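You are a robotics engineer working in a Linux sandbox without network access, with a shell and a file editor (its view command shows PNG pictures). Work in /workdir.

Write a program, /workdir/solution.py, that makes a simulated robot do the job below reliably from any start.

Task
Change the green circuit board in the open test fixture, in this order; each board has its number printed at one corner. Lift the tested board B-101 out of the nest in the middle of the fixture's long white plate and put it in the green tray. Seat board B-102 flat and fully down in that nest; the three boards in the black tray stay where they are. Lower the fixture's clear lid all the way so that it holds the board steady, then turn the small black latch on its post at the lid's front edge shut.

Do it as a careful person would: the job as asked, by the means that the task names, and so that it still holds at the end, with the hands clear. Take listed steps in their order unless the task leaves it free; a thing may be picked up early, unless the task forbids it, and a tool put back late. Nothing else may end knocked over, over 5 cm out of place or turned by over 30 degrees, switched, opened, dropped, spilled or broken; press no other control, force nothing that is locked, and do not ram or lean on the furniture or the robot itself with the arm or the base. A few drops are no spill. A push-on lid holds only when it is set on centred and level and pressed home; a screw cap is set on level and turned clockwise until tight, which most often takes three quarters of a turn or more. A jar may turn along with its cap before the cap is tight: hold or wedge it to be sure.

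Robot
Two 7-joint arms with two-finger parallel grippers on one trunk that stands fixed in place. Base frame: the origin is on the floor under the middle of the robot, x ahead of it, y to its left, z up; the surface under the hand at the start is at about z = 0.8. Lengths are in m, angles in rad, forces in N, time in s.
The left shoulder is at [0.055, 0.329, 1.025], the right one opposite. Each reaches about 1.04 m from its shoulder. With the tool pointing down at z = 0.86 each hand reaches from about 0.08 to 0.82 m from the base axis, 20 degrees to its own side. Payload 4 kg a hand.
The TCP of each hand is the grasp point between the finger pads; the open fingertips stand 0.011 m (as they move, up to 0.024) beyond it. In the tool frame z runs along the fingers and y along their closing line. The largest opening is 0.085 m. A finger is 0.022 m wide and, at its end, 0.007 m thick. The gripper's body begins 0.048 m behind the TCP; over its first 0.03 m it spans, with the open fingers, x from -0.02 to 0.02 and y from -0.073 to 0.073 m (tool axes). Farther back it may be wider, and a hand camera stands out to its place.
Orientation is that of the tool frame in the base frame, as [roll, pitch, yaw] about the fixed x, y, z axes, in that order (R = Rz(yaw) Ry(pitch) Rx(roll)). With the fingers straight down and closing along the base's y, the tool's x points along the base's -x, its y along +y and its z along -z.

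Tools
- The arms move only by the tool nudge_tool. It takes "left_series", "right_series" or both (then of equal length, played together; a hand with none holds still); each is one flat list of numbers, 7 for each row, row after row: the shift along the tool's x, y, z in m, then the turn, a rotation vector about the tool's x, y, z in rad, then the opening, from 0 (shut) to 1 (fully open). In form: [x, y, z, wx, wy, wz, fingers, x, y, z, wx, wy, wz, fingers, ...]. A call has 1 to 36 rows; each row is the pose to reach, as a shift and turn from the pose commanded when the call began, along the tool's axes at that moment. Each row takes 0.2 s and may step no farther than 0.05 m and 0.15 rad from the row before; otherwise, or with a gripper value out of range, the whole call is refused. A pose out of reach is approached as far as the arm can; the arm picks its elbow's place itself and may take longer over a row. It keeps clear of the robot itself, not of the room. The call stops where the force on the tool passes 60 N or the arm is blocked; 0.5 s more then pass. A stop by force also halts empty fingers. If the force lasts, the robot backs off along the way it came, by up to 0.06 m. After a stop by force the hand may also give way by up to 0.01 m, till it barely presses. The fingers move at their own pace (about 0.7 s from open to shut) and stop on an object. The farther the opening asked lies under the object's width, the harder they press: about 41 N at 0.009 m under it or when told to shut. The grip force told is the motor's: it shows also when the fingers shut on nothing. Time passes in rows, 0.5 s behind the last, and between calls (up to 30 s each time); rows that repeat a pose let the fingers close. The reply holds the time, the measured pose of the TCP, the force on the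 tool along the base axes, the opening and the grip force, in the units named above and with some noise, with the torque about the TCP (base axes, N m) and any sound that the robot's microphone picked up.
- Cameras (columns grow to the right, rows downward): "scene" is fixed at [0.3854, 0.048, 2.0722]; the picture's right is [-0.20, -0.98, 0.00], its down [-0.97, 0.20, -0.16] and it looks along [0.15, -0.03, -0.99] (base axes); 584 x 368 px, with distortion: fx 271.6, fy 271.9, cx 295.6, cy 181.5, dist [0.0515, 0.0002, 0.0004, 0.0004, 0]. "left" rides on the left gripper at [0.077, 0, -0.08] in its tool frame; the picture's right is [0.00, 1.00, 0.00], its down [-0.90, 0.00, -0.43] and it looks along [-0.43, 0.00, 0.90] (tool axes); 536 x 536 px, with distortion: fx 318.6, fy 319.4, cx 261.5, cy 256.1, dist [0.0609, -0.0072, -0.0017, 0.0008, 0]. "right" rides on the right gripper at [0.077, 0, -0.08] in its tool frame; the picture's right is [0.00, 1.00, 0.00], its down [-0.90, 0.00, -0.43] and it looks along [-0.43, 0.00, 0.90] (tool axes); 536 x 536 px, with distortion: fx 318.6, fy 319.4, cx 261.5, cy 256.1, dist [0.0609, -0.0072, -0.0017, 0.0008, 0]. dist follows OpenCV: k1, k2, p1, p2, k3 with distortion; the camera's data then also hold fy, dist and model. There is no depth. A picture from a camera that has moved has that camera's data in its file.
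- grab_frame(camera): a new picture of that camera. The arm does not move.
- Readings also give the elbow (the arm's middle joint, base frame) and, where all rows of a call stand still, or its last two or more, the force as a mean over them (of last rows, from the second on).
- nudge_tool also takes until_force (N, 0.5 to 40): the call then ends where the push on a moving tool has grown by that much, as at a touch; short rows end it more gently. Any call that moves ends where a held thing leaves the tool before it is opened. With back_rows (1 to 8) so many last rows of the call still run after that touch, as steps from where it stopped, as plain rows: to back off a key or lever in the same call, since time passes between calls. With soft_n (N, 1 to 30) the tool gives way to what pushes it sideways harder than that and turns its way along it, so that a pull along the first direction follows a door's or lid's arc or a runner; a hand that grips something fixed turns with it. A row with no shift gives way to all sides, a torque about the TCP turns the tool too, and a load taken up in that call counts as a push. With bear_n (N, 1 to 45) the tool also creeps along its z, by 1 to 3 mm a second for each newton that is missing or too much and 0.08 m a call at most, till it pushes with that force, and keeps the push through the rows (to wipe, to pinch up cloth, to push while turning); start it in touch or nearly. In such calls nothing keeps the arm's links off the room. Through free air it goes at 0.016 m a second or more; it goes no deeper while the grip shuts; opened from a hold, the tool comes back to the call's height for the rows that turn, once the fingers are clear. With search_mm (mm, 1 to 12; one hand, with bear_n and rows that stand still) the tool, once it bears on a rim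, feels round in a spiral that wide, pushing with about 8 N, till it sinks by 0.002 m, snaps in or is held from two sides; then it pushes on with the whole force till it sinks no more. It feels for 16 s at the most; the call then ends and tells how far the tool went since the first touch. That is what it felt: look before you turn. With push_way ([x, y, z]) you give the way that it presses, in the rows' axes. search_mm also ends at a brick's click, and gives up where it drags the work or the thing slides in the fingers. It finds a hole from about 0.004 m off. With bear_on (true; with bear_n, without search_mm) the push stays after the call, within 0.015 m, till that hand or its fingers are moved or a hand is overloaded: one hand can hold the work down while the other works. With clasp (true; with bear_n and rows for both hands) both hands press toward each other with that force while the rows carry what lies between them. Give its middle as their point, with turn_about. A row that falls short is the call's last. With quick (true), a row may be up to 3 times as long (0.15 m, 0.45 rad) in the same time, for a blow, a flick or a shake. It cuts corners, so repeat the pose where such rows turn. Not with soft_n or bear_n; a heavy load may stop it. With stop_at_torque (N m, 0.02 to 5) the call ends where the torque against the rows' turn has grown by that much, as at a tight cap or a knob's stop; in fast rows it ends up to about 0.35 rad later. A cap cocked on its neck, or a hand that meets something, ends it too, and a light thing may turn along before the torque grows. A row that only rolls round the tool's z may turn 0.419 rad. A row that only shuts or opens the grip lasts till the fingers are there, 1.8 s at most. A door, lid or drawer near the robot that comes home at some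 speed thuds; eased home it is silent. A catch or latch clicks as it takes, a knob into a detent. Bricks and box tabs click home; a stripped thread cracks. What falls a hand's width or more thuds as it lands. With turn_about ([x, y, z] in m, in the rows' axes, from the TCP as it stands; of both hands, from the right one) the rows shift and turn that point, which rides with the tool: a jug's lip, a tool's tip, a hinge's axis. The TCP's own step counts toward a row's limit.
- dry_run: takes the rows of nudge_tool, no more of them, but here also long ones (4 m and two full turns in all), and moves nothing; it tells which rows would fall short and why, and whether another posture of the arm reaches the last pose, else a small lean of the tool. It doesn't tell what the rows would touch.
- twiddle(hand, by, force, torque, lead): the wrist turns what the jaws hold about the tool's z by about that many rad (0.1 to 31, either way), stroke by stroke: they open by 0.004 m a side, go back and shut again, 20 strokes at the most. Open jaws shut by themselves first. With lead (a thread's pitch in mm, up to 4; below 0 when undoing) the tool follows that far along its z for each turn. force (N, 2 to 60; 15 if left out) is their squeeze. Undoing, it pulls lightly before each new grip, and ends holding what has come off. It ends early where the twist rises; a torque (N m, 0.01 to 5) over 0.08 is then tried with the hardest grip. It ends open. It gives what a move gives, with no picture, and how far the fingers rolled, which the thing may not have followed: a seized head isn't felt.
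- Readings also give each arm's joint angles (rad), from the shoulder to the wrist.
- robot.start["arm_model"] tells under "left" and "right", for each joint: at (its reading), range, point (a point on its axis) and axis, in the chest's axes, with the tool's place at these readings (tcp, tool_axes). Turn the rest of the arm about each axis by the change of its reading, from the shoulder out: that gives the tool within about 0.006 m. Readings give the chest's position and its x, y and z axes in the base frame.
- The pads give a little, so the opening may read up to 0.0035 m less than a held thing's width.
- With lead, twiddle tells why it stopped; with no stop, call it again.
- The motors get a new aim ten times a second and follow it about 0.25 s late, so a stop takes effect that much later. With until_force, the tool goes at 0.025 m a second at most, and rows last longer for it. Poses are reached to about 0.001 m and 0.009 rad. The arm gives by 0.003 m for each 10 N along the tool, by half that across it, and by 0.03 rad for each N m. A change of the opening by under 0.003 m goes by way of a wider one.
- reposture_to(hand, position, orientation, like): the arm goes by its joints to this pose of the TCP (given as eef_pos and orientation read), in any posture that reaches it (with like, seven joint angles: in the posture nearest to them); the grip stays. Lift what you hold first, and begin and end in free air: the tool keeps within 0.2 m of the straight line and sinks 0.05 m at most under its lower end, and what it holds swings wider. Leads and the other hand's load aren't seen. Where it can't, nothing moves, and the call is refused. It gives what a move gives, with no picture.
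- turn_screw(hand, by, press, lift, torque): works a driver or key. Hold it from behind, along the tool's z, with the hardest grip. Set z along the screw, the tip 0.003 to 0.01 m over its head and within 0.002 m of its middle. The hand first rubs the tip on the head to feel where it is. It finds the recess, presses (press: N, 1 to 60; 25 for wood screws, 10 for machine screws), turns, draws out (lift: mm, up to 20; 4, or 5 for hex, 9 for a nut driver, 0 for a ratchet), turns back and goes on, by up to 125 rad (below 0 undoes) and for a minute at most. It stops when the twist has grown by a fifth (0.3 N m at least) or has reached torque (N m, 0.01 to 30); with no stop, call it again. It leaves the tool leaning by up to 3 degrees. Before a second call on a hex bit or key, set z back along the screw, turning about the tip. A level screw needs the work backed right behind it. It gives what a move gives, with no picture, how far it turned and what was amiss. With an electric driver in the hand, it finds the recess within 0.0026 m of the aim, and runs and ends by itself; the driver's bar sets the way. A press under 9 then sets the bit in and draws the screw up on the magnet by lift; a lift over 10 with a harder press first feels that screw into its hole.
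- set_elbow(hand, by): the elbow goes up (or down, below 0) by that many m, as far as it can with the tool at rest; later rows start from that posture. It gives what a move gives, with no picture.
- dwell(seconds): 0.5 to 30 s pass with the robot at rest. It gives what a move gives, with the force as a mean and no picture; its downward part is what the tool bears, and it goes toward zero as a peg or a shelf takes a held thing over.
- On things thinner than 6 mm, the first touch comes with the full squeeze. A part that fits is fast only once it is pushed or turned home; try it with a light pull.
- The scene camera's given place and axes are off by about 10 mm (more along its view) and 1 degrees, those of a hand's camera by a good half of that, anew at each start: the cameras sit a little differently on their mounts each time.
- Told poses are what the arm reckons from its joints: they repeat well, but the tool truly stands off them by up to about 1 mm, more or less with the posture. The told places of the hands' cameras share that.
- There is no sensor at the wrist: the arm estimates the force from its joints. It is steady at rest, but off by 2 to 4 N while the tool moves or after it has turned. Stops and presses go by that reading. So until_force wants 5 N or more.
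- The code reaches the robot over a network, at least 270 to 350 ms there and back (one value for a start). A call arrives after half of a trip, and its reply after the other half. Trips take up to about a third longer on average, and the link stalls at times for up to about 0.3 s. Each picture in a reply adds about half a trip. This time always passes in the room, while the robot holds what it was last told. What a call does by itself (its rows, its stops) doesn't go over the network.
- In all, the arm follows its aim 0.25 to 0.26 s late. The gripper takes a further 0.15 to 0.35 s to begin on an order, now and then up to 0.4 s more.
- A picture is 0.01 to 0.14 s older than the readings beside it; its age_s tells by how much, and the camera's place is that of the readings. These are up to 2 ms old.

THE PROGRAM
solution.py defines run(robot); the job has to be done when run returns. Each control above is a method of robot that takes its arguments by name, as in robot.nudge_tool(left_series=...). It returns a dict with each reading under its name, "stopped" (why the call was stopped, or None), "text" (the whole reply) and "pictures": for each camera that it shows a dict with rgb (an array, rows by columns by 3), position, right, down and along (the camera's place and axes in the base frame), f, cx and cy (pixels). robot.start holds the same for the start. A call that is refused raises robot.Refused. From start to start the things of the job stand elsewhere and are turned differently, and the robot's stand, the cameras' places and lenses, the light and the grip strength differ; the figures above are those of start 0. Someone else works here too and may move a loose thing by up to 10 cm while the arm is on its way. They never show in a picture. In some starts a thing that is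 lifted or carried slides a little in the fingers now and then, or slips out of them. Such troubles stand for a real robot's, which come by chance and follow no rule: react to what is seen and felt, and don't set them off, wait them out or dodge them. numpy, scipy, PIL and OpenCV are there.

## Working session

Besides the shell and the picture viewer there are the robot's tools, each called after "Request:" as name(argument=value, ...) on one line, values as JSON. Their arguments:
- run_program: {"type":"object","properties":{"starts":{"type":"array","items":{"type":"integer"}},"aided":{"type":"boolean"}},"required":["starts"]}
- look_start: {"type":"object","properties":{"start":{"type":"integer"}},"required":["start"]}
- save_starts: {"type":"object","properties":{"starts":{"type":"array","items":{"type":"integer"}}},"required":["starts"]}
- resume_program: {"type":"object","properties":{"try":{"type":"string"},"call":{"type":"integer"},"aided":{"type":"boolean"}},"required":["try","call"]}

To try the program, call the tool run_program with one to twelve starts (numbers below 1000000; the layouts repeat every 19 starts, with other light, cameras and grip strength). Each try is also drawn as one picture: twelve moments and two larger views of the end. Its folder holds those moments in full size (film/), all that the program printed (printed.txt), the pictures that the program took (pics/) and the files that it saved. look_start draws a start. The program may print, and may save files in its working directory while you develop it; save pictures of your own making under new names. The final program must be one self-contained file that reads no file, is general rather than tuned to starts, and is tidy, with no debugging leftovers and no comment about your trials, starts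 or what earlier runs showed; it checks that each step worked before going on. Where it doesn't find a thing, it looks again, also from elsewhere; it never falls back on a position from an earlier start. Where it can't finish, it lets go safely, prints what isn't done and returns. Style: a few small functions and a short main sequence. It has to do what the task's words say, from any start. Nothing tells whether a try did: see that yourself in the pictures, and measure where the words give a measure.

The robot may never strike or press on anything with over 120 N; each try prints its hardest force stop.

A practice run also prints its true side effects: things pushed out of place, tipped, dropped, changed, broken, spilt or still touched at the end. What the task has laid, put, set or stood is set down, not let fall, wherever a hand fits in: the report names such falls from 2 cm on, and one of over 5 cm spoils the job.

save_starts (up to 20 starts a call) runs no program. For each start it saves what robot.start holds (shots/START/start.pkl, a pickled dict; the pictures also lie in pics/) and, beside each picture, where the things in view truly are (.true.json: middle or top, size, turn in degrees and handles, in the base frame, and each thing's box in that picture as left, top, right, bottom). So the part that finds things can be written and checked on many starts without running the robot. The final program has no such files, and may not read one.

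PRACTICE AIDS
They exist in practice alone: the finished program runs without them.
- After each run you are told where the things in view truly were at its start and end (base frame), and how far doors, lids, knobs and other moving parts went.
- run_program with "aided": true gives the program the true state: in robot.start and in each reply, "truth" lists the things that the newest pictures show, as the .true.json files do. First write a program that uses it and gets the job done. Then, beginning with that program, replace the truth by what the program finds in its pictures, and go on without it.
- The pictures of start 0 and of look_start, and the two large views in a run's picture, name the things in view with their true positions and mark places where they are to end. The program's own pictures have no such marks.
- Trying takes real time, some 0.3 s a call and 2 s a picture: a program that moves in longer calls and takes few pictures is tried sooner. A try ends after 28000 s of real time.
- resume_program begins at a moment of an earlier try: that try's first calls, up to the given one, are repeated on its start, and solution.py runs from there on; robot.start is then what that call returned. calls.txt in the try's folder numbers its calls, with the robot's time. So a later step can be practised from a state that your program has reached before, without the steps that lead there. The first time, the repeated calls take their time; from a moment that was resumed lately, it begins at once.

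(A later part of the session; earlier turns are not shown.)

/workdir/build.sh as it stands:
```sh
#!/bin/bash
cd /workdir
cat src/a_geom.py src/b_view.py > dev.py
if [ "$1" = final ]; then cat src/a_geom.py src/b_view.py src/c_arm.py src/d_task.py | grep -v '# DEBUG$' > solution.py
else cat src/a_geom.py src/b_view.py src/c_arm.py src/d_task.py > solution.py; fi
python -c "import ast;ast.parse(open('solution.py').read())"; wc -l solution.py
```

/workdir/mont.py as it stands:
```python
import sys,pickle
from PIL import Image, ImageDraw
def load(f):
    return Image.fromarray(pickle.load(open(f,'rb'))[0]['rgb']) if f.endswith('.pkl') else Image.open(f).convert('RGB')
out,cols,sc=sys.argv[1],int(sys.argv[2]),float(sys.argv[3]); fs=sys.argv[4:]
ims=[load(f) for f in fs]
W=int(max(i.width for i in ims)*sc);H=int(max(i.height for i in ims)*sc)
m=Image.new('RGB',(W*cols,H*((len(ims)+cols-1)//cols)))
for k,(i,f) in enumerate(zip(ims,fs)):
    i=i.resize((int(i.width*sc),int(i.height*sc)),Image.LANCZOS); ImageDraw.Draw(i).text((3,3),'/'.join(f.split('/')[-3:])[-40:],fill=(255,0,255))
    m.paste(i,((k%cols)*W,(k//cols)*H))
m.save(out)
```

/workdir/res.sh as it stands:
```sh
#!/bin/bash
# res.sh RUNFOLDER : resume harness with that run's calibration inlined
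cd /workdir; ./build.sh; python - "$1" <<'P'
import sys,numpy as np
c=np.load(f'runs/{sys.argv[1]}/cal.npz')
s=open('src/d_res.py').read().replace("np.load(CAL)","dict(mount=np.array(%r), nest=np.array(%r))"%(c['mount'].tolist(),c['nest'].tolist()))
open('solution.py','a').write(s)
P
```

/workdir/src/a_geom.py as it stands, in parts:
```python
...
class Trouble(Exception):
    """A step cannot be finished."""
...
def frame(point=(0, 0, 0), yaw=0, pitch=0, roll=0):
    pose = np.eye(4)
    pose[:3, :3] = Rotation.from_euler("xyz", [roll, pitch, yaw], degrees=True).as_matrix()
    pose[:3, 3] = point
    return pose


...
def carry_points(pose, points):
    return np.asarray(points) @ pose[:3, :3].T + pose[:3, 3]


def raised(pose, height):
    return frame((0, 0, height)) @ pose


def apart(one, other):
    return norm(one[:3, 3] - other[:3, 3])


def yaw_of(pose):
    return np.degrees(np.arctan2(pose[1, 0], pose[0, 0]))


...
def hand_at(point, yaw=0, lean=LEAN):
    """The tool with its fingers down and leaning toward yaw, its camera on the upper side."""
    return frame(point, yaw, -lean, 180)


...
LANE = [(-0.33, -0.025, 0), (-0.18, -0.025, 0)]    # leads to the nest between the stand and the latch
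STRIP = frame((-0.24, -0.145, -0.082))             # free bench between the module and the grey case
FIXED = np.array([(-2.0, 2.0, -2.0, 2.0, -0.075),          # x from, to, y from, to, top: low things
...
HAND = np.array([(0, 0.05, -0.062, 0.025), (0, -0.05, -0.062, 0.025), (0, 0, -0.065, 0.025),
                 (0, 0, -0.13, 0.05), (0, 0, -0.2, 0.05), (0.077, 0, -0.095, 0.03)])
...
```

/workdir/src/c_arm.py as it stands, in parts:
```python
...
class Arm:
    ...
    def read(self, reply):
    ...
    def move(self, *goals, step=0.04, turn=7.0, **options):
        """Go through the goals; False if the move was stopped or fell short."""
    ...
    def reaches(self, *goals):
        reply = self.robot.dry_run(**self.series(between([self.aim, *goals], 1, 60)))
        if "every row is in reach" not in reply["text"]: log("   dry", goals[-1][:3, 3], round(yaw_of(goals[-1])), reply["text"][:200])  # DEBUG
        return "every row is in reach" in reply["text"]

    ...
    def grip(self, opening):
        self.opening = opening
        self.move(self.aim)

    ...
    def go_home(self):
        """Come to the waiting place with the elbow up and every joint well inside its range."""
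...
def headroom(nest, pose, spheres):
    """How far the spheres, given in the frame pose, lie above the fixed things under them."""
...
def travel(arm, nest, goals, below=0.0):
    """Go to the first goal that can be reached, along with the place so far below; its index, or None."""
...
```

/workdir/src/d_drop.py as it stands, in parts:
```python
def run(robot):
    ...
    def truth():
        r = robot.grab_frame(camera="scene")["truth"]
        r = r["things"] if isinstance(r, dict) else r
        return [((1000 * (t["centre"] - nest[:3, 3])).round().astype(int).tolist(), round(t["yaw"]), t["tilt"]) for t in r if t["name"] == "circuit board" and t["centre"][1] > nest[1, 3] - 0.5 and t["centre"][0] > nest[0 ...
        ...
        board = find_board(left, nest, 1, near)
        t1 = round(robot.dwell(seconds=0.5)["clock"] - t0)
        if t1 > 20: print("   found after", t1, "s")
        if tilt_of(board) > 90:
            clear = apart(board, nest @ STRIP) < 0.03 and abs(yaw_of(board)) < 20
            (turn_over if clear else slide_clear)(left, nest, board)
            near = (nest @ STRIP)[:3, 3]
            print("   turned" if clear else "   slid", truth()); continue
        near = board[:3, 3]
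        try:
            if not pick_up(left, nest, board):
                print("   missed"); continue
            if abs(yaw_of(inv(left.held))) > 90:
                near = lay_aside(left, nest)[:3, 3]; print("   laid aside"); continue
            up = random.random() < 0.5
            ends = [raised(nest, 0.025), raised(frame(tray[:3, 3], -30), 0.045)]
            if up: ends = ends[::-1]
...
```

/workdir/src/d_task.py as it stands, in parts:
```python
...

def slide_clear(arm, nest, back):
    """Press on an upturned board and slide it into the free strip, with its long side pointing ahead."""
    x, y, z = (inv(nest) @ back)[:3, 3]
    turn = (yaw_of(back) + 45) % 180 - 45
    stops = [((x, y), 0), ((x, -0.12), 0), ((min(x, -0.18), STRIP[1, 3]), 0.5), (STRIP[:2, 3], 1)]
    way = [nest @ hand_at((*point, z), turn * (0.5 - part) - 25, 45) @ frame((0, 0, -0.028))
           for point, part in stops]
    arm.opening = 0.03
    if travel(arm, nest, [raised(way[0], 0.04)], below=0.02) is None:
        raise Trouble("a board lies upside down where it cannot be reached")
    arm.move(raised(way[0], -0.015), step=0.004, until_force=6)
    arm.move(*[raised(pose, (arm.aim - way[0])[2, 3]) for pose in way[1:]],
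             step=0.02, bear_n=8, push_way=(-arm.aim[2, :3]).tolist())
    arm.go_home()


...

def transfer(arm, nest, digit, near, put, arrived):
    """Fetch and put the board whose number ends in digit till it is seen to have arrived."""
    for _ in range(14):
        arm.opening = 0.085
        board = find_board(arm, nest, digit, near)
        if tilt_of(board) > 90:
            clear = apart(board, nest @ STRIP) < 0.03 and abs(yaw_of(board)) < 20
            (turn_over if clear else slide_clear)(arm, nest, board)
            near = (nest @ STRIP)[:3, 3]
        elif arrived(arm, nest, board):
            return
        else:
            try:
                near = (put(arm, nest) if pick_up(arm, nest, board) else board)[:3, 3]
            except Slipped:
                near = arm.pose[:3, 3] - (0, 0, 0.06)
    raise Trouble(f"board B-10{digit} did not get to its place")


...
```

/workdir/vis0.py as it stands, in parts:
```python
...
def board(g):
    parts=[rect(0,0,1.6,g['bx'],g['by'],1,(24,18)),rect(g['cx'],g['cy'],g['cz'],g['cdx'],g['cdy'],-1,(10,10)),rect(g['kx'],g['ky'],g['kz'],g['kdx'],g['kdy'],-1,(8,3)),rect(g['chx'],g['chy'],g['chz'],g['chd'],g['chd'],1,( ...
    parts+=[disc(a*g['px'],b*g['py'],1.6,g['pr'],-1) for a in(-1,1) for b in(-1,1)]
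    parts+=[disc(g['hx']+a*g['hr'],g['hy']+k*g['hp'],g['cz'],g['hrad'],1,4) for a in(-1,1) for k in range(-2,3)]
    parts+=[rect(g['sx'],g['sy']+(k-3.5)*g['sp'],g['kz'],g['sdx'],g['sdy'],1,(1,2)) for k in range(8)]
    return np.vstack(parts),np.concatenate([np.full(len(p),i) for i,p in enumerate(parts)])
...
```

```bash
cd /workdir && cat src/d_res.py; sed -n 118,130p runs/017_start2/calls.txt; sed -n 186,200p runs/017_start5/calls.txt; sed -n 42,50p runs/017_start10/calls.txt
python - <<'E'
s=open('src/d_task.py').read()
old=s[s.index('def slide_clear'):s.index('def transfer')]
new='''def slide(arm, nest, back, yaw, *points):
    """Press on an upturned board, turn it to yaw and slide it through the points of the nest's frame."""
    x, y, z = (inv(nest) @ back)[:3, 3]
    turn = (yaw_of(inv(nest) @ back) - yaw + 90) % 180 - 90
    first, *way = [nest @ hand_at((*point, z), part * turn - 25, 45) @ frame((0, 0, -0.028))
                   for point, part in [((x, y), 0.5)] + [(point, -0.5) for point in points]]
    arm.opening = 0.03
    if travel(arm, nest, [raised(first, 0.04)], below=0.02) is None:
        raise Trouble("a board lies upside down where it cannot be reached")
    arm.move(raised(first, -0.015), step=0.004, until_force=6)
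    arm.move(*[raised(pose, (arm.aim - first)[2, 3]) for pose in way],
             step=0.015, bear_n=8, push_way=(-arm.aim[2, :3]).tolist())


def turn_over(arm, nest, back):
    """Grip an upturned board by its long edges, roll it round, stand it on the bench and let it tip back."""
    hold = frame(back[:3, 3], yaw_of(back)) @ hand_at((-0.03, 0, 0.006), 0, 55)
    if travel(arm, nest, [raised(hold, 0.045)], below=0.045) is None or not arm.move(hold, step=0.005, until_force=8):
        raise Trouble("a board lies upside down where it cannot be gripped")
    arm.grip(0.064)
    arm.move(raised(hold, 0.085))
    rolls = [[arm.aim @ frame(yaw=angle) for angle in np.linspace(0, end, 27)] for end in (180, -180)]
    if arm.gap > 0.067 and any(arm.reaches(*roll) and arm.move(*roll, turn=8) for roll in rolls):
        arm.move(frame((0.04, 0, -0.045)) @ arm.aim, step=0.004, until_force=6)
    else:
        arm.move(hold, step=0.005, until_force=8)
    arm.grip(0.085)


def recover(arm, nest, back):
    """Take an upturned board one step on: out from behind the module, into the free strip, right side up."""
    x, y, _ = (inv(nest) @ back)[:3, 3]
    if x > -0.21 and y > STRIP_Y + 0.02:
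        slide(arm, nest, back, 90, (-0.145, y), (-0.147, STRIP_Y), (-0.18, STRIP_Y))
    elif x > -0.21 or abs(yaw_of(back)) > 12:
        slide(arm, nest, back, 0, (x, y), (min(x, -0.24), y))
    else:
        turn_over(arm, nest, back)
    near = carry_points(arm.pose, (0, 0, 0.02))
    arm.go_home()
    return near


'''
s=s.replace(old,new)
old=s[s.index('            clear = apart(board'):s.index('        elif arrived')]
s=s.replace(old,'            near = recover(arm, nest, board)\n')
open('src/d_task.py','w').write(s)
s=open('src/a_geom.py').read()
s=s.replace("STRIP = frame((-0.24, -0.145, -0.082))             # free bench between the module and the grey case","STRIP_Y = -0.145                                   # free bench between the module and the grey case")
open('src/a_geom.py','w').write(s)
s=open('src/d_drop.py').read()
old=s[s.index('            clear = apart(board'):s.index('        near = board[:3, 3]')]
s=s.replace(old,'            near = recover(left, nest, board)\n            print("   recover", truth()); continue\n')
open('src/d_drop.py','w').write(s)
E
```

```text
def run(robot):
    np.set_printoptions(precision=4, suppress=True, linewidth=250, legacy="1.25")
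    robot.start = dict(robot.start)
    for k, v in robot.dwell(seconds=0.5).items(): robot.start.setdefault(k, v)
    robot.start.setdefault("arm_model", {"left": {"point": [0, (0.055, 0.328, 0)]}})
    left = Arm(robot, "left")
    cal = np.load(CAL); left.mount, nest = cal["mount"], cal["nest"]
    try:
        transfer(left, nest, 1, carry_points(nest, (-0.2, -0.03, -0.05)), put_in_tray, lies_in_tray)
        print("Done")
    except Trouble as e: print(e)
118 196.3 s dwell
119 196.7 s dry_run
120 200.6 s nudge_tool
121 203.4 s nudge_tool
122 209.1 s nudge_tool
123 210.2 s nudge_tool
124 212.5 s nudge_tool
125 225.7 s reposture_to
126 226.1 s grab_frame
127 227.6 s dwell
128 228.1 s dry_run
129 231.5 s nudge_tool
130 231.9 s grab_frame
186 338.4 s nudge_tool
187 350.0 s reposture_to
188 350.4 s grab_frame
189 351.9 s dwell
190 352.2 s dry_run
191 355.2 s nudge_tool
192 355.6 s grab_frame
193 357.2 s dwell
194 357.5 s dry_run
195 361.4 s nudge_tool
196 364.1 s nudge_tool
197 365.9 s nudge_tool
198 368.2 s nudge_tool
199 375.4 s reposture_to
200 375.7 s grab_frame
42 67.0 s nudge_tool
43 67.3 s grab_frame
44 68.8 s dwell
45 69.1 s dry_run
46 71.2 s nudge_tool
47 71.6 s grab_frame
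48 79.1 s dry_run
49 81.0 s nudge_tool
50 81.3 s grab_frame
```

```bash
cd /workdir && for r in 017_start2 017_start5 017_start10; do echo $r; grep -B1 -n "^DROP" runs/$r/log.txt | cut -c1-50; done; awk '$2>183 && $2<200' runs/017_start2/calls.txt; awk '$2>305 && $2<335' runs/017_start5/calls.txt
```

```text
017_start2
40-l 73.1 3 [0.6376 0.1072 1.0328] miss [-0.4 -0.6
41:DROP 0
--
58-l 109.9 3 [0.6385 0.1075 1.0318] miss [ 0.7 -0.
59:DROP 1
--
84-l 154.0 3 [0.6387 0.1076 1.0339] miss [ 0.8 -0.
85:DROP 2
--
104-l 189.6 3 [0.6371 0.1086 1.0394] miss [-0.7  2
105:DROP 3
017_start5
52-l 99.5 3 [0.562  0.2022 1.0214] miss [ 0.4 -0.1
53:DROP 1
--
72-l 134.5 3 [0.5877 0.2074 1.0318] miss [-0.5  0.
73:DROP 2
--
112-l 196.9 3 [0.5484 0.2022 1.0027] miss [-1.1 -1
113:DROP 4
--
151-l 315.7 3 [0.6398 0.2176 1.0618] miss [-0.2  0
152:DROP 7
017_start10
37-l 67.0 3 [0.5627 0.0524 1.0224] miss [-0.3  0.8
38:DROP 0
110 185.8 s nudge_tool
111 188.1 s nudge_tool
112 189.6 s nudge_tool
113 190.0 s grab_frame
114 191.5 s dwell
115 191.9 s dry_run
116 194.2 s nudge_tool
117 194.6 s grab_frame
118 196.3 s dwell
119 196.7 s dry_run
171 306.5 s nudge_tool
172 307.8 s nudge_tool
173 314.2 s nudge_tool
174 315.7 s nudge_tool
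175 316.0 s grab_frame
176 317.5 s dwell
177 317.9 s dry_run
178 320.1 s nudge_tool
179 320.5 s grab_frame
180 322.1 s dwell
181 322.5 s dry_run
182 326.2 s nudge_tool
183 329.0 s nudge_tool
184 334.7 s nudge_tool
```

```bash
cd /workdir && ./res.sh 017_start2
```

```text
919 solution.py
```

Request:
resume_program(try="017_start2", call=112)

```text
start 2: the program ran to its end; ended at 195 s after 5 calls; force stops 0; side effects: board was dropped, not set down; picture: runs/018_start2/film.png
truly, at the start (base frame, m): circuit board middle [0.792, 0.127, 0.909], turned 90.0 degrees; green tray top [0.322, -0.326, 0.803], turned 97.0 degrees; circuit board middle [0.376, 0.106, 0.809], turned -8.0 degrees; board nest top [0.792, 0.127, 0.9], turned 90.0 degrees; acrylic fixture lid middle [0.939, 0.119, 1.099], turned to 72.0 degrees (shut 0.0, open 72.0); lid latch middle [0.677, -0.016, 0.936], turned to 90.0 degrees (shut 0.0, open 90.0); module cover middle [0.598, 0.299, 0.979], turned 90.0 degrees; electronics module middle [0.59, 0.299, 0.971], turned 90.0 degrees; pass tray middle [0.322, -0.326, 0.811], turned 97.0 degrees; circuit board middle [0.524, -0.435, 0.813], turned 87.0 degrees; programming plug middle [0.5, 0.545, 0.847], turned 90.0 degrees; module cover middle [0.57, 0.435, 0.818], turned 93.0 degrees; grey case cover middle [0.55, -0.235, 0.806], turned 94.0 degrees; electronics module middle [0.562, 0.435, 0.81], turned 93.0 degrees; board tray middle [0.57, -0.495, 0.811], turned 90.0 degrees; circuit board middle [0.617, -0.435, 0.813], turned 93.0 degrees
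truly, at the end (base frame, m): circuit board middle [0.631, 0.14, 0.812], turned 115.0 degrees; green tray top [0.322, -0.326, 0.803], turned 97.0 degrees; circuit board middle [0.376, 0.106, 0.809], turned -8.0 degrees; board nest top [0.792, 0.127, 0.9], turned 90.0 degrees; acrylic fixture lid middle [0.939, 0.119, 1.099], turned to 72.0 degrees (shut 0.0, open 72.0); lid latch middle [0.677, -0.016, 0.936], turned to 90.0 degrees (shut 0.0, open 90.0); module cover middle [0.598, 0.299, 0.979], turned 90.0 degrees; electronics module middle [0.59, 0.299, 0.971], turned 90.0 degrees; module cover middle [0.554, 0.085, 0.818], turned 86.0 degrees; electronics module middle [0.546, 0.086, 0.81], turned 86.0 degrees; white nest plate middle [0.792, 0.113, 0.9], turned 90.0 degrees; grey module case middle [0.547, -0.12, 0.807], turned 90.0 degrees; circuit board middle [0.524, -0.435, 0.813], turned 87.0 degrees; circuit board middle [0.617, -0.435, 0.813], turned 93.0 degrees; grey case cover middle [0.55, -0.235, 0.806], turned 94.0 degrees; tray-side clamp lever middle [0.81, -0.165, 0.955], turned to -0.0 degrees (shut 0.0, open 58.0)
truly, parts that move: acrylic fixture lid turns from 0 (shut) to 72 (open) degrees: 72 at the start, 72 to 72 on the way, 72 at the end; lid latch turns from 0 (shut) to 90 (open) degrees: 90 at the start, 90 to 90 on the way, 90 at the end; tray-side clamp lever turns from 0 (shut) to 58 (open) degrees: -0 at the start, -0 to -0 on the way, -0 at the end; sprung pressure fingers slides from 0 (shut) to 3 (open) mm: -0 at the start, -0 to -0 on the way, -0 at the end; console-side clamp arm turns from 0 (shut) to 90 (open) degrees: 0 at the start, 0 to 0 on the way, 0 at the end; console-side clamp lever turns from 0 (shut) to 58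 (open) degrees: -0 at the start, -0 to -0 on the way, -0 at the end; tray-side clamp arm turns from 0 (shut) to 90 (open) degrees: 0 at the start, 0 to 0 on the way, 0 at the end
a board lies upside down where it cannot be reached
```

```bash
cd /workdir && cut -c1-260 runs/018_start2/log.txt
```

```text
l 194.3 5 [0.5591 0.0976 1.0463] miss [ 0.4 -0.1 -0.3] yaw 0 F [2.0, 0.7, -0.9] 0.0849 [ 1.   0.4  0.6  1.6 -0.   0.9 -0.4]
   rectangle [0.094 0.072] 0.96 (array([0.6321, 0.1411, 0.818 ]), -66)
```

```bash
cd /workdir && cat src/a_geom.py src/b_view.py src/c_arm.py src/d_task.py > /tmp/full.py && cd /tmp && python - <<'E'
from full import *
nest=np.eye(4)
for lean in (45,52):
  print(lean)
  for p in [(-0.16,0.03),(-0.16,0.014),(-0.145,0.014),(-0.145,-0.04),(-0.147,-0.1),(-0.147,-0.145),(-0.18,-0.145),(-0.24,-0.145)]:
    print(p,[ (yaw,round(1000*headroom(nest,hand_at((*p,-0.082),yaw,lean)@frame((0,0,-0.028)),HAND))) for yaw in (-70,-45,-25,-12,0,12,25,45)])
E
```

```text
45
(-0.16, 0.03) [(-70, -129), (-45, -129), (-25, -129), (-12, -129), (0, -129), (12, -129), (25, 32), (45, 32)]
(-0.16, 0.014) [(-70, -129), (-45, -129), (-25, -129), (-12, -129), (0, -129), (12, 32), (25, 32), (45, 32)]
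(-0.145, 0.014) [(-70, -129), (-45, -129), (-25, -129), (-12, -129), (0, -129), (12, 32), (25, 32), (45, 32)]
(-0.145, -0.04) [(-70, -106), (-45, -106), (-25, 32), (-12, 32), (0, 32), (12, 32), (25, 32), (45, -89)]
(-0.147, -0.1) [(-70, -57), (-45, 32), (-25, 32), (-12, 32), (0, 32), (12, 32), (25, 32), (45, -89)]
(-0.147, -0.145) [(-70, -25), (-45, -17), (-25, 32), (-12, 32), (0, 32), (12, 32), (25, 32), (45, 32)]
(-0.18, -0.145) [(-70, 32), (-45, 32), (-25, 32), (-12, 32), (0, 32), (12, 32), (25, 32), (45, 32)]
(-0.24, -0.145) [(-70, 32), (-45, 32), (-25, 32), (-12, 32), (0, 32), (12, 32), (25, 32), (45, 32)]
52
(-0.16, 0.03) [(-70, -138), (-45, -138), (-25, -138), (-12, -138), (0, -138), (12, -138), (25, 23), (45, 23)]
(-0.16, 0.014) [(-70, -138), (-45, -138), (-25, -138), (-12, -138), (0, -138), (12, 23), (25, 23), (45, 23)]
(-0.145, 0.014) [(-70, -138), (-45, -138), (-25, -138), (-12, -138), (0, -138), (12, 23), (25, 23), (45, 23)]
(-0.145, -0.04) [(-70, -121), (-45, -121), (-25, -78), (-12, 23), (0, 23), (12, 23), (25, 23), (45, -98)]
(-0.147, -0.1) [(-70, -78), (-45, 23), (-25, 23), (-12, 23), (0, 23), (12, 23), (25, 23), (45, -98)]
(-0.147, -0.145) [(-70, -34), (-45, 23), (-25, 23), (-12, 23), (0, 23), (12, 23), (25, 23), (45, 23)]
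(-0.18, -0.145) [(-70, 23), (-45, 23), (-25, 23), (-12, 23), (0, 23), (12, 23), (25, 23), (45, 23)]
(-0.24, -0.145) [(-70, 23), (-45, 23), (-25, 23), (-12, 23), (0, 23), (12, 23), (25, 23), (45, 23)]
```

```bash
cd /workdir && python - <<'E'
s=open('src/d_task.py').read()
old=s[s.index('def slide('):s.index('    arm.opening = 0.03\n')]
new='''def slide(arm, nest, back, yaw, points, hand_yaw):
    """Press on an upturned board, turn it to yaw and slide it through the points of the nest's frame."""
    x, y, z = (inv(nest) @ back)[:3, 3]
    turn = (yaw_of(inv(nest) @ back) - yaw + 90) % 180 - 90
    first, *way = [nest @ hand_at((*point, z), hand_yaw + part * turn, 45) @ frame((0, 0, -0.028))
                   for point, part in [((x, y), 0.5)] + [(point, -0.5) for point in points]]
'''
s=s.replace(old,new)
s=s.replace("slide(arm, nest, back, 90, (-0.145, y), (-0.147, STRIP_Y), (-0.18, STRIP_Y))","slide(arm, nest, back, 90, [(-0.145, y), (-0.147, STRIP_Y), (-0.18, STRIP_Y)], 18)")
s=s.replace("slide(arm, nest, back, 0, (x, y), (min(x, -0.24), y))","slide(arm, nest, back, 0, [(x, y), (min(x, -0.24), y)], -25)")
open('src/d_task.py','w').write(s)
E
./res.sh 017_start2
```

```text
919 solution.py
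```

Request:
resume_program(try="017_start2", call=112)

```text
start 2: the program ran to its end; ended at 293 s after 45 calls; force stops 0; side effects: module was pushed out of place; module/cap is still touched; board was dropped, not set down; picture: runs/019_start2/film.png
truly, at the start (base frame, m): circuit board middle [0.792, 0.127, 0.909], turned 90.0 degrees; green tray top [0.322, -0.326, 0.803], turned 97.0 degrees; circuit board middle [0.376, 0.106, 0.809], turned -8.0 degrees; board nest top [0.792, 0.127, 0.9], turned 90.0 degrees; acrylic fixture lid middle [0.939, 0.119, 1.099], turned to 72.0 degrees (shut 0.0, open 72.0); lid latch middle [0.677, -0.016, 0.936], turned to 90.0 degrees (shut 0.0, open 90.0); module cover middle [0.598, 0.299, 0.979], turned 90.0 degrees; electronics module middle [0.59, 0.299, 0.971], turned 90.0 degrees; pass tray middle [0.322, -0.326, 0.811], turned 97.0 degrees; circuit board middle [0.524, -0.435, 0.813], turned 87.0 degrees; programming plug middle [0.5, 0.545, 0.847], turned 90.0 degrees; module cover middle [0.57, 0.435, 0.818], turned 93.0 degrees; grey case cover middle [0.55, -0.235, 0.806], turned 94.0 degrees; electronics module middle [0.562, 0.435, 0.81], turned 93.0 degrees; board tray middle [0.57, -0.495, 0.811], turned 90.0 degrees; circuit board middle [0.617, -0.435, 0.813], turned 93.0 degrees
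truly, at the end (base frame, m): circuit board middle [0.541, -0.018, 0.809], turned 174.0 degrees; green tray top [0.322, -0.326, 0.803], turned 97.0 degrees; circuit board middle [0.376, 0.106, 0.809], turned -8.0 degrees; board nest top [0.792, 0.127, 0.9], turned 90.0 degrees; acrylic fixture lid middle [0.939, 0.119, 1.099], turned to 72.0 degrees (shut 0.0, open 72.0); lid latch middle [0.677, -0.016, 0.936], turned to 90.0 degrees (shut 0.0, open 90.0); module cover middle [0.492, 0.095, 0.818], turned 54.0 degrees; grey module case middle [0.547, -0.12, 0.807], turned 90.0 degrees; electronics module middle [0.485, 0.1, 0.81], turned 54.0 degrees; grey case cover middle [0.55, -0.235, 0.806], turned 94.0 degrees; white nest plate middle [0.792, 0.113, 0.9], turned 90.0 degrees; tray-side clamp arm middle [0.81, -0.144, 0.915], turned to 0.0 degrees (shut 0.0, open 90.0); circuit board middle [0.524, -0.435, 0.813], turned 87.0 degrees; circuit board middle [0.617, -0.435, 0.813], turned 93.0 degrees; electronics module middle [0.59, 0.299, 0.971], turned 90.0 degrees; tray-side clamp lever middle [0.81, -0.165, 0.955], turned to -0.0 degrees (shut 0.0, open 58.0)
truly, parts that move: acrylic fixture lid turns from 0 (shut) to 72 (open) degrees: 72 at the start, 72 to 72 on the way, 72 at the end; lid latch turns from 0 (shut) to 90 (open) degrees: 90 at the start, 90 to 90 on the way, 90 at the end; sprung pressure fingers slides from 0 (shut) to 3 (open) mm: -0 at the start, -0 to -0 on the way, -0 at the end; console-side clamp arm turns from 0 (shut) to 90 (open) degrees: 0 at the start, 0 to 0 on the way, 0 at the end; console-side clamp lever turns from 0 (shut) to 58 (open) degrees: -0 at the start, -0 to -0 on the way, -0 at the end; tray-side clamp arm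 turns from 0 (shut) to 90 (open) degrees: 0 at the start, 0 to 0 on the way, 0 at the end; tray-side clamp lever turns from 0 (shut) to 58 (open) degrees: -0 at the start, -0 to -0 on the way, -0 at the end
a board lies upside down where it cannot be gripped
```

```bash
cd /workdir && cut -c1-200 runs/019_start2/log.txt; ls runs/019_start2/pics | grep png; python mont.py /tmp/m.png 3 1 runs/019_start2/pics/*left.png
```

```text
l 194.3 5 [0.5591 0.0976 1.0463] miss [ 0.5 -0.6 -0.3] yaw 0 F [1.7, 0.8, -0.6] 0.0849 [ 1.   0.4  0.6  1.6 -0.   0.9 -0.4]
   rectangle [0.094 0.072] 0.96 (array([0.6321, 0.1411, 0.818 ]), -66)
l 199.0 10 [0.6149 0.1312 0.8778] miss [ 0.4 -1.2 -0.2] yaw 30 F [0.8, 0.1, -2.7] 0.0301 [ 1.3  0.9  1.   1.8 -0.   0.4 -1.2]
l 201.8 14 [0.6149 0.1312 0.8228] miss [-0.1 -1.3 25.6] yaw 30 F [-1.8, -1.5, 2.2] 0.0301 [ 1.3  1.   1.   1.8 -0.1  0.4 -1.2] stopped in row 9 (left hand): the force on the tool changed by as much as
l 206.3 18 [ 0.593  -0.0197  0.8484] miss [ 2.9 -0.2 -6.1] yaw 6 F [0.8, -1.5, 7.7] 0.0301 [ 1.4  1.   0.9  1.7 -0.   0.2 -1.1]
l 208.7 7 [ 0.5959 -0.0199  1.1   ] miss [ 0.2  0.1 -9.7] yaw 6 F [-0.3, 0.1, 0.6] 0.0301 [ 1.4  0.6  1.   1.4  0.1  0.7 -0.9]
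left home [0.5601 0.1198 1.1198] [ 0.567  0.269  0.07   1.396  0.213  1.1   -0.564]
l 216.0 8 [ 0.5767 -0.0181  1.0243] miss [-0.2 -0.4  0.1] yaw 0 F [1.1, -0.6, 2.3] 0.0853 [ 0.8  0.5  0.1  1.3  0.3  1.  -0.8]
   rectangle [0.094 0.072] 0.98 (array([ 0.6027, -0.0131,  0.818 ]), -72)
l 223.6 24 [ 0.542  -0.0038  0.8778] miss [ 1.  -0.4  0.6] yaw -61 F [-0.5, 1.0, 1.2] 0.0295 [-0.1  0.7 -0.8  1.9  0.6  0.1  0.1]
l 225.9 7 [0.5931 0.0043 0.8778] miss [-0.2 -0.9  0.5] yaw -61 F [1.6, 1.9, 0.2] 0.0295 [-0.2  0.9 -0.8  1.8  0.7  0.1  0.1]
l 229.1 14 [0.5931 0.0043 0.8228] miss [-0.3 -1.1 19.4] yaw -61 F [-0.2, 1.1, 2.6] 0.0295 [-0.2  0.9 -0.7  1.8  0.7 -0.   0.1] stopped in row 12 (left hand): the force on the tool changed by as much a
l 233.0 15 [ 0.5332 -0.0169  0.8422] miss [2.9 0.3 0. ] yaw 11 F [-0.1, -2.2, 8.0] 0.0295 [ 1.7  1.2  1.2  1.8 -0.9  0.4 -0.5]
l 236.6 7 [ 0.5361 -0.0166  1.1   ] miss [ 0.4  1.  -4.7] yaw 11 F [-1.3, -1.8, 0.3] 0.0295 [ 1.7  0.6  1.3  1.5 -0.   0.8 -0.9]
left home [0.5597 0.1204 1.1193] [ 0.564  0.264  0.065  1.407  0.216  1.089 -0.571]
l 244.3 8 [ 0.5167 -0.0137  1.0241] miss [-0.7  0.1  0.2] yaw 0 F [-0.5, 0.1, 1.9] 0.0853 [ 0.8  0.4  0.   1.5  0.4  1.  -1. ]
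   rectangle [0.094 0.072] 0.98 (array([ 0.5469, -0.0171,  0.818 ]), -30)
l 249.8 12 [ 0.5318 -0.0044  0.8778] miss [-1.7  0.1  0.7] yaw -40 F [-0.7, 0.0, -0.4] 0.0295 [ 0.9  0.6  0.4  2.1  0.7 -0.5 -0.7]
l 252.9 14 [ 0.5318 -0.0044  0.8228] miss [-1.4 -0.3 19.9] yaw -40 F [-1.7, -0.1, 3.8] 0.0301 [ 0.9  0.7  0.5  2.2  0.6 -0.6 -0.6] stopped in row 11 (left hand): the force on the tool changed by as mu
l 255.0 6 [ 0.5274 -0.0137  0.8427] miss [ 1.4 -0.6 -0.6] yaw -10 F [-0.2, -0.8, 8.7] 0.0301 [ 1.4  0.8  0.8  2.1 -0.  -0.2 -0.8]
l 257.2 7 [ 0.5288 -0.0143  1.1   ] miss [-1.1  0.3 -4.8] yaw -10 F [-2.5, -0.6, 1.2] 0.0295 [ 1.7  0.4  1.1  1.7  0.1  0.5 -0.6]
left home [0.5601 0.1202 1.1198] [ 0.555  0.265  0.058  1.401  0.215  1.094 -0.565]
l 264.8 8 [ 0.5094 -0.0167  1.0241] miss [-0.5 -0.4 -0.2] yaw 0 F [-2.2, -1.8, 2.5] 0.0853 [ 0.9  0.4  0.   1.5  0.4  1.  -1. ]
   rectangle [0.094 0.072] 0.98 (array([ 0.5418, -0.018 ,  0.818 ]), -21)
l 269.8 11 [ 0.5257 -0.0065  0.8778] miss [-0.6  0.7  0. ] yaw -35 F [-1.6, 0.5, 1.2] 0.0301 [ 1.1  0.6  0.6  2.2  0.7 -0.4 -0.8]
l 272.9 14 [ 0.5257 -0.0065  0.8228] miss [-0.4 -0.6 19.7] yaw -35 F [-1.3, 0.7, 1.3] 0.0301 [ 1.1  0.7  0.6  2.2  0.6 -0.6 -0.7] stopped in row 12 (left hand): the force on the tool changed by as muc
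l 274.8 5 [ 0.5226 -0.0131  0.8425] miss [ 1.5 -0.1 -0.3] yaw -14 F [0.2, -0.5, 7.6] 0.0304 [ 1.4  0.8  0.8  2.1  0.1 -0.3 -0.9]
l 277.2 7 [ 0.5241 -0.0132  1.1   ] miss [ 0.9  0.7 -5.2] yaw -14 F [-0.7, 0.0, -1.6] 0.0301 [ 1.5  0.3  0.9  1.8  0.3  0.5 -0.7]
left home [0.5598 0.1203 1.1189] [ 0.553  0.265  0.054  1.407  0.215  1.089 -0.567]
l 284.8 8 [ 0.5045 -0.0165  1.0241] miss [-0.4 -0.1  0.2] yaw 0 F [-1.2, -0.1, -0.3] 0.0853 [ 0.9  0.4  0.   1.5  0.4  1.  -1. ]
   rectangle [0.094 0.072] 0.98 (array([ 0.5411, -0.0179,  0.818 ]), -6)
l 290.2 8 [ 0.5112 -0.0147  0.869 ] miss [-1.1  0.1  1. ] yaw -6 F [-0.9, -0.4, -1.4] 0.0853 [ 1.7  0.9  1.   2.1 -0.2 -0.2 -0.8]
l 293.2 10 [ 0.5112 -0.0147  0.824 ] miss [-0.  -0.4  9.8] yaw -6 F [-0.5, -0.5, 0.9] 0.0853 [ 1.6  1.   0.9  2.1 -0.3 -0.3 -0.8] stopped in row 10 (left hand): the force on the tool changed by as muc
140_left.png
143_left.png
154_left.png
166_left.png
177_left.png
187_left.png
```

View /tmp/m.png

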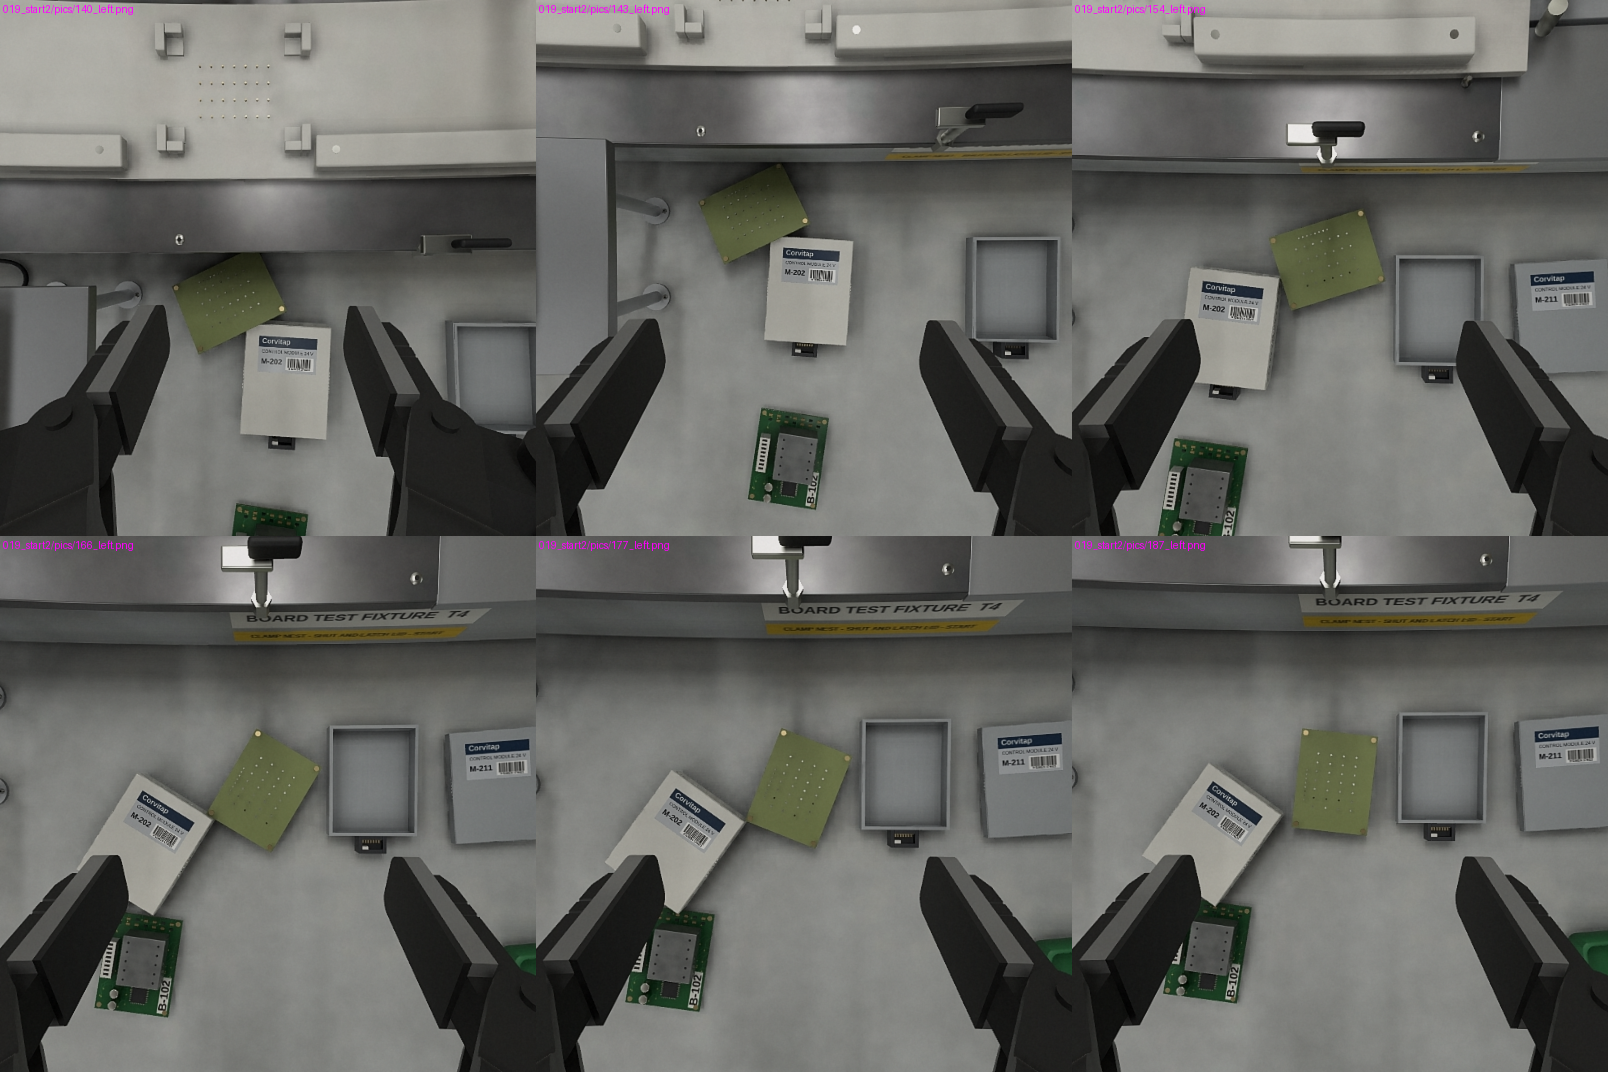

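```bash
cd /workdir && python - <<'E'
s=open('src/d_task.py').read()
s=s.replace("    arm.opening = 0.03\n    if travel","    arm.opening = 0.054\n    if travel")
old=s[s.index('    if x > -0.21 and y >'):s.index('    else:\n        turn_over')]
new='''    if x > -0.21 and y > STRIP_Y + 0.02:
        slide(arm, nest, back, 90, [(-0.145, y), (-0.145, STRIP_Y), (-0.172, STRIP_Y)], 18)
    elif abs(yaw_of(back)) > 10:
        slide(arm, nest, back, 0, [(min(x, -0.172), y)], -25)
'''
s=s.replace(old,new)
s=s.replace("    arm.move(raised(hold, 0.085))\n","    arm.move(raised(hold, 0.03), frame((-0.05, 0, 0.085)) @ hold)\n")
open('src/d_task.py','w').write(s)
E
./res.sh 017_start2
```

```text
919 solution.py
```

Request:
resume_program(try="017_start2", call=112)

```text
start 2: the program ran to its end; ended at 216 s after 14 calls; force stops 0; side effects: board was dropped, not set down; picture: runs/020_start2/film.png
truly, at the start (base frame, m): circuit board middle [0.792, 0.127, 0.909], turned 90.0 degrees; green tray top [0.322, -0.326, 0.803], turned 97.0 degrees; circuit board middle [0.376, 0.106, 0.809], turned -8.0 degrees; board nest top [0.792, 0.127, 0.9], turned 90.0 degrees; acrylic fixture lid middle [0.939, 0.119, 1.099], turned to 72.0 degrees (shut 0.0, open 72.0); lid latch middle [0.677, -0.016, 0.936], turned to 90.0 degrees (shut 0.0, open 90.0); module cover middle [0.598, 0.299, 0.979], turned 90.0 degrees; electronics module middle [0.59, 0.299, 0.971], turned 90.0 degrees; pass tray middle [0.322, -0.326, 0.811], turned 97.0 degrees; circuit board middle [0.524, -0.435, 0.813], turned 87.0 degrees; programming plug middle [0.5, 0.545, 0.847], turned 90.0 degrees; module cover middle [0.57, 0.435, 0.818], turned 93.0 degrees; grey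 case cover middle [0.55, -0.235, 0.806], turned 94.0 degrees; electronics module middle [0.562, 0.435, 0.81], turned 93.0 degrees; board tray middle [0.57, -0.495, 0.811], turned 90.0 degrees; circuit board middle [0.617, -0.435, 0.813], turned 93.0 degrees
truly, at the end (base frame, m): circuit board middle [0.616, -0.012, 0.809], turned 97.0 degrees; green tray top [0.322, -0.326, 0.803], turned 97.0 degrees; circuit board middle [0.376, 0.106, 0.809], turned -8.0 degrees; board nest top [0.792, 0.127, 0.9], turned 90.0 degrees; acrylic fixture lid middle [0.939, 0.119, 1.099], turned to 72.0 degrees (shut 0.0, open 72.0); lid latch middle [0.677, -0.016, 0.936], turned to 90.0 degrees (shut 0.0, open 90.0); module cover middle [0.548, 0.083, 0.818], turned 88.0 degrees; electronics module middle [0.539, 0.083, 0.81], turned 88.0 degrees; grey module case middle [0.547, -0.12, 0.807], turned 90.0 degrees; white nest plate middle [0.792, 0.113, 0.9], turned 90.0 degrees; tray-side clamp lever middle [0.81, -0.165, 0.955], turned to -0.0 degrees (shut 0.0, open 58.0); tray-side clamp arm middle [0.81, -0.144, 0.915], turned to 0.0 degrees (shut 0.0, open 90.0); grey case cover middle [0.55, -0.235, 0.806], turned 94.0 degrees; module cover middle [0.598, 0.299, 0.979], turned 90.0 degrees; electronics module middle [0.59, 0.299, 0.971], turned 90.0 degrees; circuit board middle [0.524, -0.435, 0.813], turned 87.0 degrees
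truly, parts that move: acrylic fixture lid turns from 0 (shut) to 72 (open) degrees: 72 at the start, 72 to 72 on the way, 72 at the end; lid latch turns from 0 (shut) to 90 (open) degrees: 90 at the start, 90 to 90 on the way, 90 at the end; sprung pressure fingers slides from 0 (shut) to 3 (open) mm: -0 at the start, -0 to -0 on the way, -0 at the end; console-side clamp arm turns from 0 (shut) to 90 (open) degrees: 0 at the start, 0 to 0 on the way, 0 at the end; console-side clamp lever turns from 0 (shut) to 58 (open) degrees: -0 at the start, -0 to -0 on the way, -0 at the end; tray-side clamp arm turns from 0 (shut) to 90 (open) degrees: 0 at the start, 0 to 0 on the way, 0 at the end; tray-side clamp lever turns from 0 (shut) to 58 (open) degrees: -0 at the start, -0 to -0 on the way, -0 at the end
a board lies upside down where it cannot be reached
```

```bash
cd /workdir && cut -c1-200 runs/020_start2/log.txt; python mont.py /tmp/m.png 3 0.8 runs/020_start2/pics/*left.png
```

```text
l 194.3 5 [0.5591 0.0976 1.0463] miss [ 0.5 -0.6 -0.3] yaw 0 F [1.7, 0.8, -0.6] 0.0849 [ 1.   0.4  0.6  1.6 -0.   0.9 -0.4]
   rectangle [0.094 0.072] 0.96 (array([0.6321, 0.1411, 0.818 ]), -66)
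l 198.8 10 [0.6149 0.1312 0.8778] miss [ 0.8 -0.6 -0.2] yaw 30 F [1.4, -1.3, -2.1] 0.0539 [ 1.3  0.9  1.   1.8 -0.   0.4 -1.2]
l 201.7 14 [0.6149 0.1312 0.8228] miss [ 0.3 -1.5 23.7] yaw 30 F [-1.6, 0.2, 2.6] 0.0539 [ 1.3  1.   1.   1.8 -0.1  0.4 -1.2] stopped in row 10 (left hand): the force on the tool changed by as much as
l 206.0 17 [ 0.601  -0.0197  0.8465] miss [ 3.1 -0.7 -6.6] yaw 6 F [2.0, -0.1, 8.5] 0.0542 [ 1.4  1.   0.9  1.7 -0.   0.2 -1.1]
l 208.3 7 [ 0.6041 -0.0204  1.1   ] miss [ -0.6   1.  -12.2] yaw 6 F [0.3, -0.7, 0.4] 0.0539 [ 1.4  0.6  0.9  1.4  0.1  0.7 -0.9]
left home [0.5604 0.1201 1.1195] [ 0.555  0.267  0.059  1.401  0.209  1.094 -0.564]
l 215.1 8 [ 0.585  -0.0187  1.0219] miss [-0.6 -0.  -0.8] yaw 0 F [-0.1, -0.8, 0.7] 0.0849 [ 0.8  0.6  0.1  1.3  0.3  1.  -0.8]
   rectangle [0.094 0.072] 0.98 (array([ 0.6173, -0.0115,  0.818 ]), -81)
```

View /tmp/m.png

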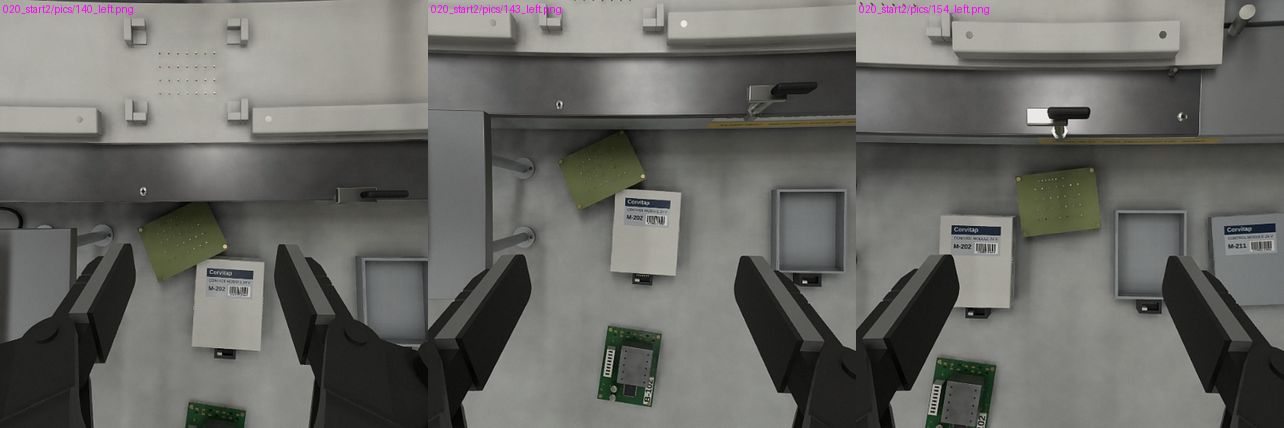

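```bash
cd /workdir && python - <<'E'
s=open('src/d_task.py').read()
s=s.replace("def slide(arm, nest, back, yaw, points, hand_yaw):","def slide(arm, nest, back, yaw, *points):")
s=s.replace('"""Press on an upturned board, turn it to yaw and slide it through the points of the nest\'s frame."""','"""Press on an upturned board, turn it toward yaw and slide it through the points of the nest\'s frame."""')
s=s.replace("turn = (yaw_of(inv(nest) @ back) - yaw + 90) % 180 - 90","turn = np.clip((yaw_of(back) - yaw + 90) % 180 - 90, -56, 56)")
s=s.replace("hand_yaw + part * turn","15 + part * turn")
s=s.replace("90, [(-0.145, y), (-0.145, STRIP_Y), (-0.172, STRIP_Y)], 18)","90, (-0.145, y), (-0.145, STRIP_Y), (-0.172, STRIP_Y))")
s=s.replace("0, [(min(x, -0.172), y)], -25)","0, (min(x, -0.172), y))")
open('src/d_task.py','w').write(s)
E
./res.sh 017_start2
```

```text
919 solution.py
```

Request:
resume_program(try="017_start2", call=112)

```text
start 2: the program ran to its end; ended at 469 s after 148 calls; force stops 0; side effects: none; picture: runs/021_start2/film.png
truly, at the start (base frame, m): circuit board middle [0.792, 0.127, 0.909], turned 90.0 degrees; green tray top [0.322, -0.326, 0.803], turned 97.0 degrees; circuit board middle [0.376, 0.106, 0.809], turned -8.0 degrees; board nest top [0.792, 0.127, 0.9], turned 90.0 degrees; acrylic fixture lid middle [0.939, 0.119, 1.099], turned to 72.0 degrees (shut 0.0, open 72.0); lid latch middle [0.677, -0.016, 0.936], turned to 90.0 degrees (shut 0.0, open 90.0); module cover middle [0.598, 0.299, 0.979], turned 90.0 degrees; electronics module middle [0.59, 0.299, 0.971], turned 90.0 degrees; pass tray middle [0.322, -0.326, 0.811], turned 97.0 degrees; circuit board middle [0.524, -0.435, 0.813], turned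 87.0 degrees; programming plug middle [0.5, 0.545, 0.847], turned 90.0 degrees; module cover middle [0.57, 0.435, 0.818], turned 93.0 degrees; grey case cover middle [0.55, -0.235, 0.806], turned 94.0 degrees; electronics module middle [0.562, 0.435, 0.81], turned 93.0 degrees; board tray middle [0.57, -0.495, 0.811], turned 90.0 degrees; circuit board middle [0.617, -0.435, 0.813], turned 93.0 degrees
truly, at the end (base frame, m): circuit board middle [0.321, -0.334, 0.813], turned 96.0 degrees; green tray top [0.322, -0.326, 0.803], turned 97.0 degrees; circuit board middle [0.376, 0.106, 0.809], turned -8.0 degrees; board nest top [0.792, 0.127, 0.9], turned 90.0 degrees; acrylic fixture lid middle [0.939, 0.119, 1.099], turned to 72.0 degrees (shut 0.0, open 72.0); lid latch middle [0.677, -0.016, 0.936], turned to 90.0 degrees (shut 0.0, open 90.0); pass tray middle [0.322, -0.326, 0.811], turned 97.0 degrees; circuit board middle [0.524, -0.435, 0.813], turned 87.0 degrees; grey case cover middle [0.55, -0.235, 0.806], turned 94.0 degrees; circuit board middle [0.617, -0.435, 0.813], turned 93.0 degrees; tray-side clamp lever middle [0.81, -0.165, 0.955], turned to -0.0 degrees (shut 0.0, open 58.0); board tray middle [0.57, -0.495, 0.811], turned 90.0 degrees; grey module case middle [0.547, -0.12, 0.807], turned 90.0 degrees; circuit board middle [0.616, -0.554, 0.813], turned 89.0 degrees; tray-side clamp arm middle [0.81, -0.144, 0.915], turned to 0.0 degrees (shut 0.0, open 90.0)
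truly, parts that move: acrylic fixture lid turns from 0 (shut) to 72 (open) degrees: 72 at the start, 72 to 72 on the way, 72 at the end; lid latch turns from 0 (shut) to 90 (open) degrees: 90 at the start, 90 to 90 on the way, 90 at the end; sprung pressure fingers slides from 0 (shut) to 3 (open) mm: -0 at the start, -0 to -0 on the way, -0 at the end; console-side clamp arm turns from 0 (shut) to 90 (open) degrees: 0 at the start, 0 to 0 on the way, 0 at the end; console-side clamp lever turns from 0 (shut) to 58 (open) degrees: -0 at the start, -0 to -0 on the way, -0 at the end; tray-side clamp arm turns from 0 (shut) to 90 (open) degrees: 0 at the start, 0 to 0 on the way, 0 at the end; tray-side clamp lever turns from 0 (shut) to 58 (open) degrees: -0 at the start, -0 to -0 on the way, -0 at the end
Done
```

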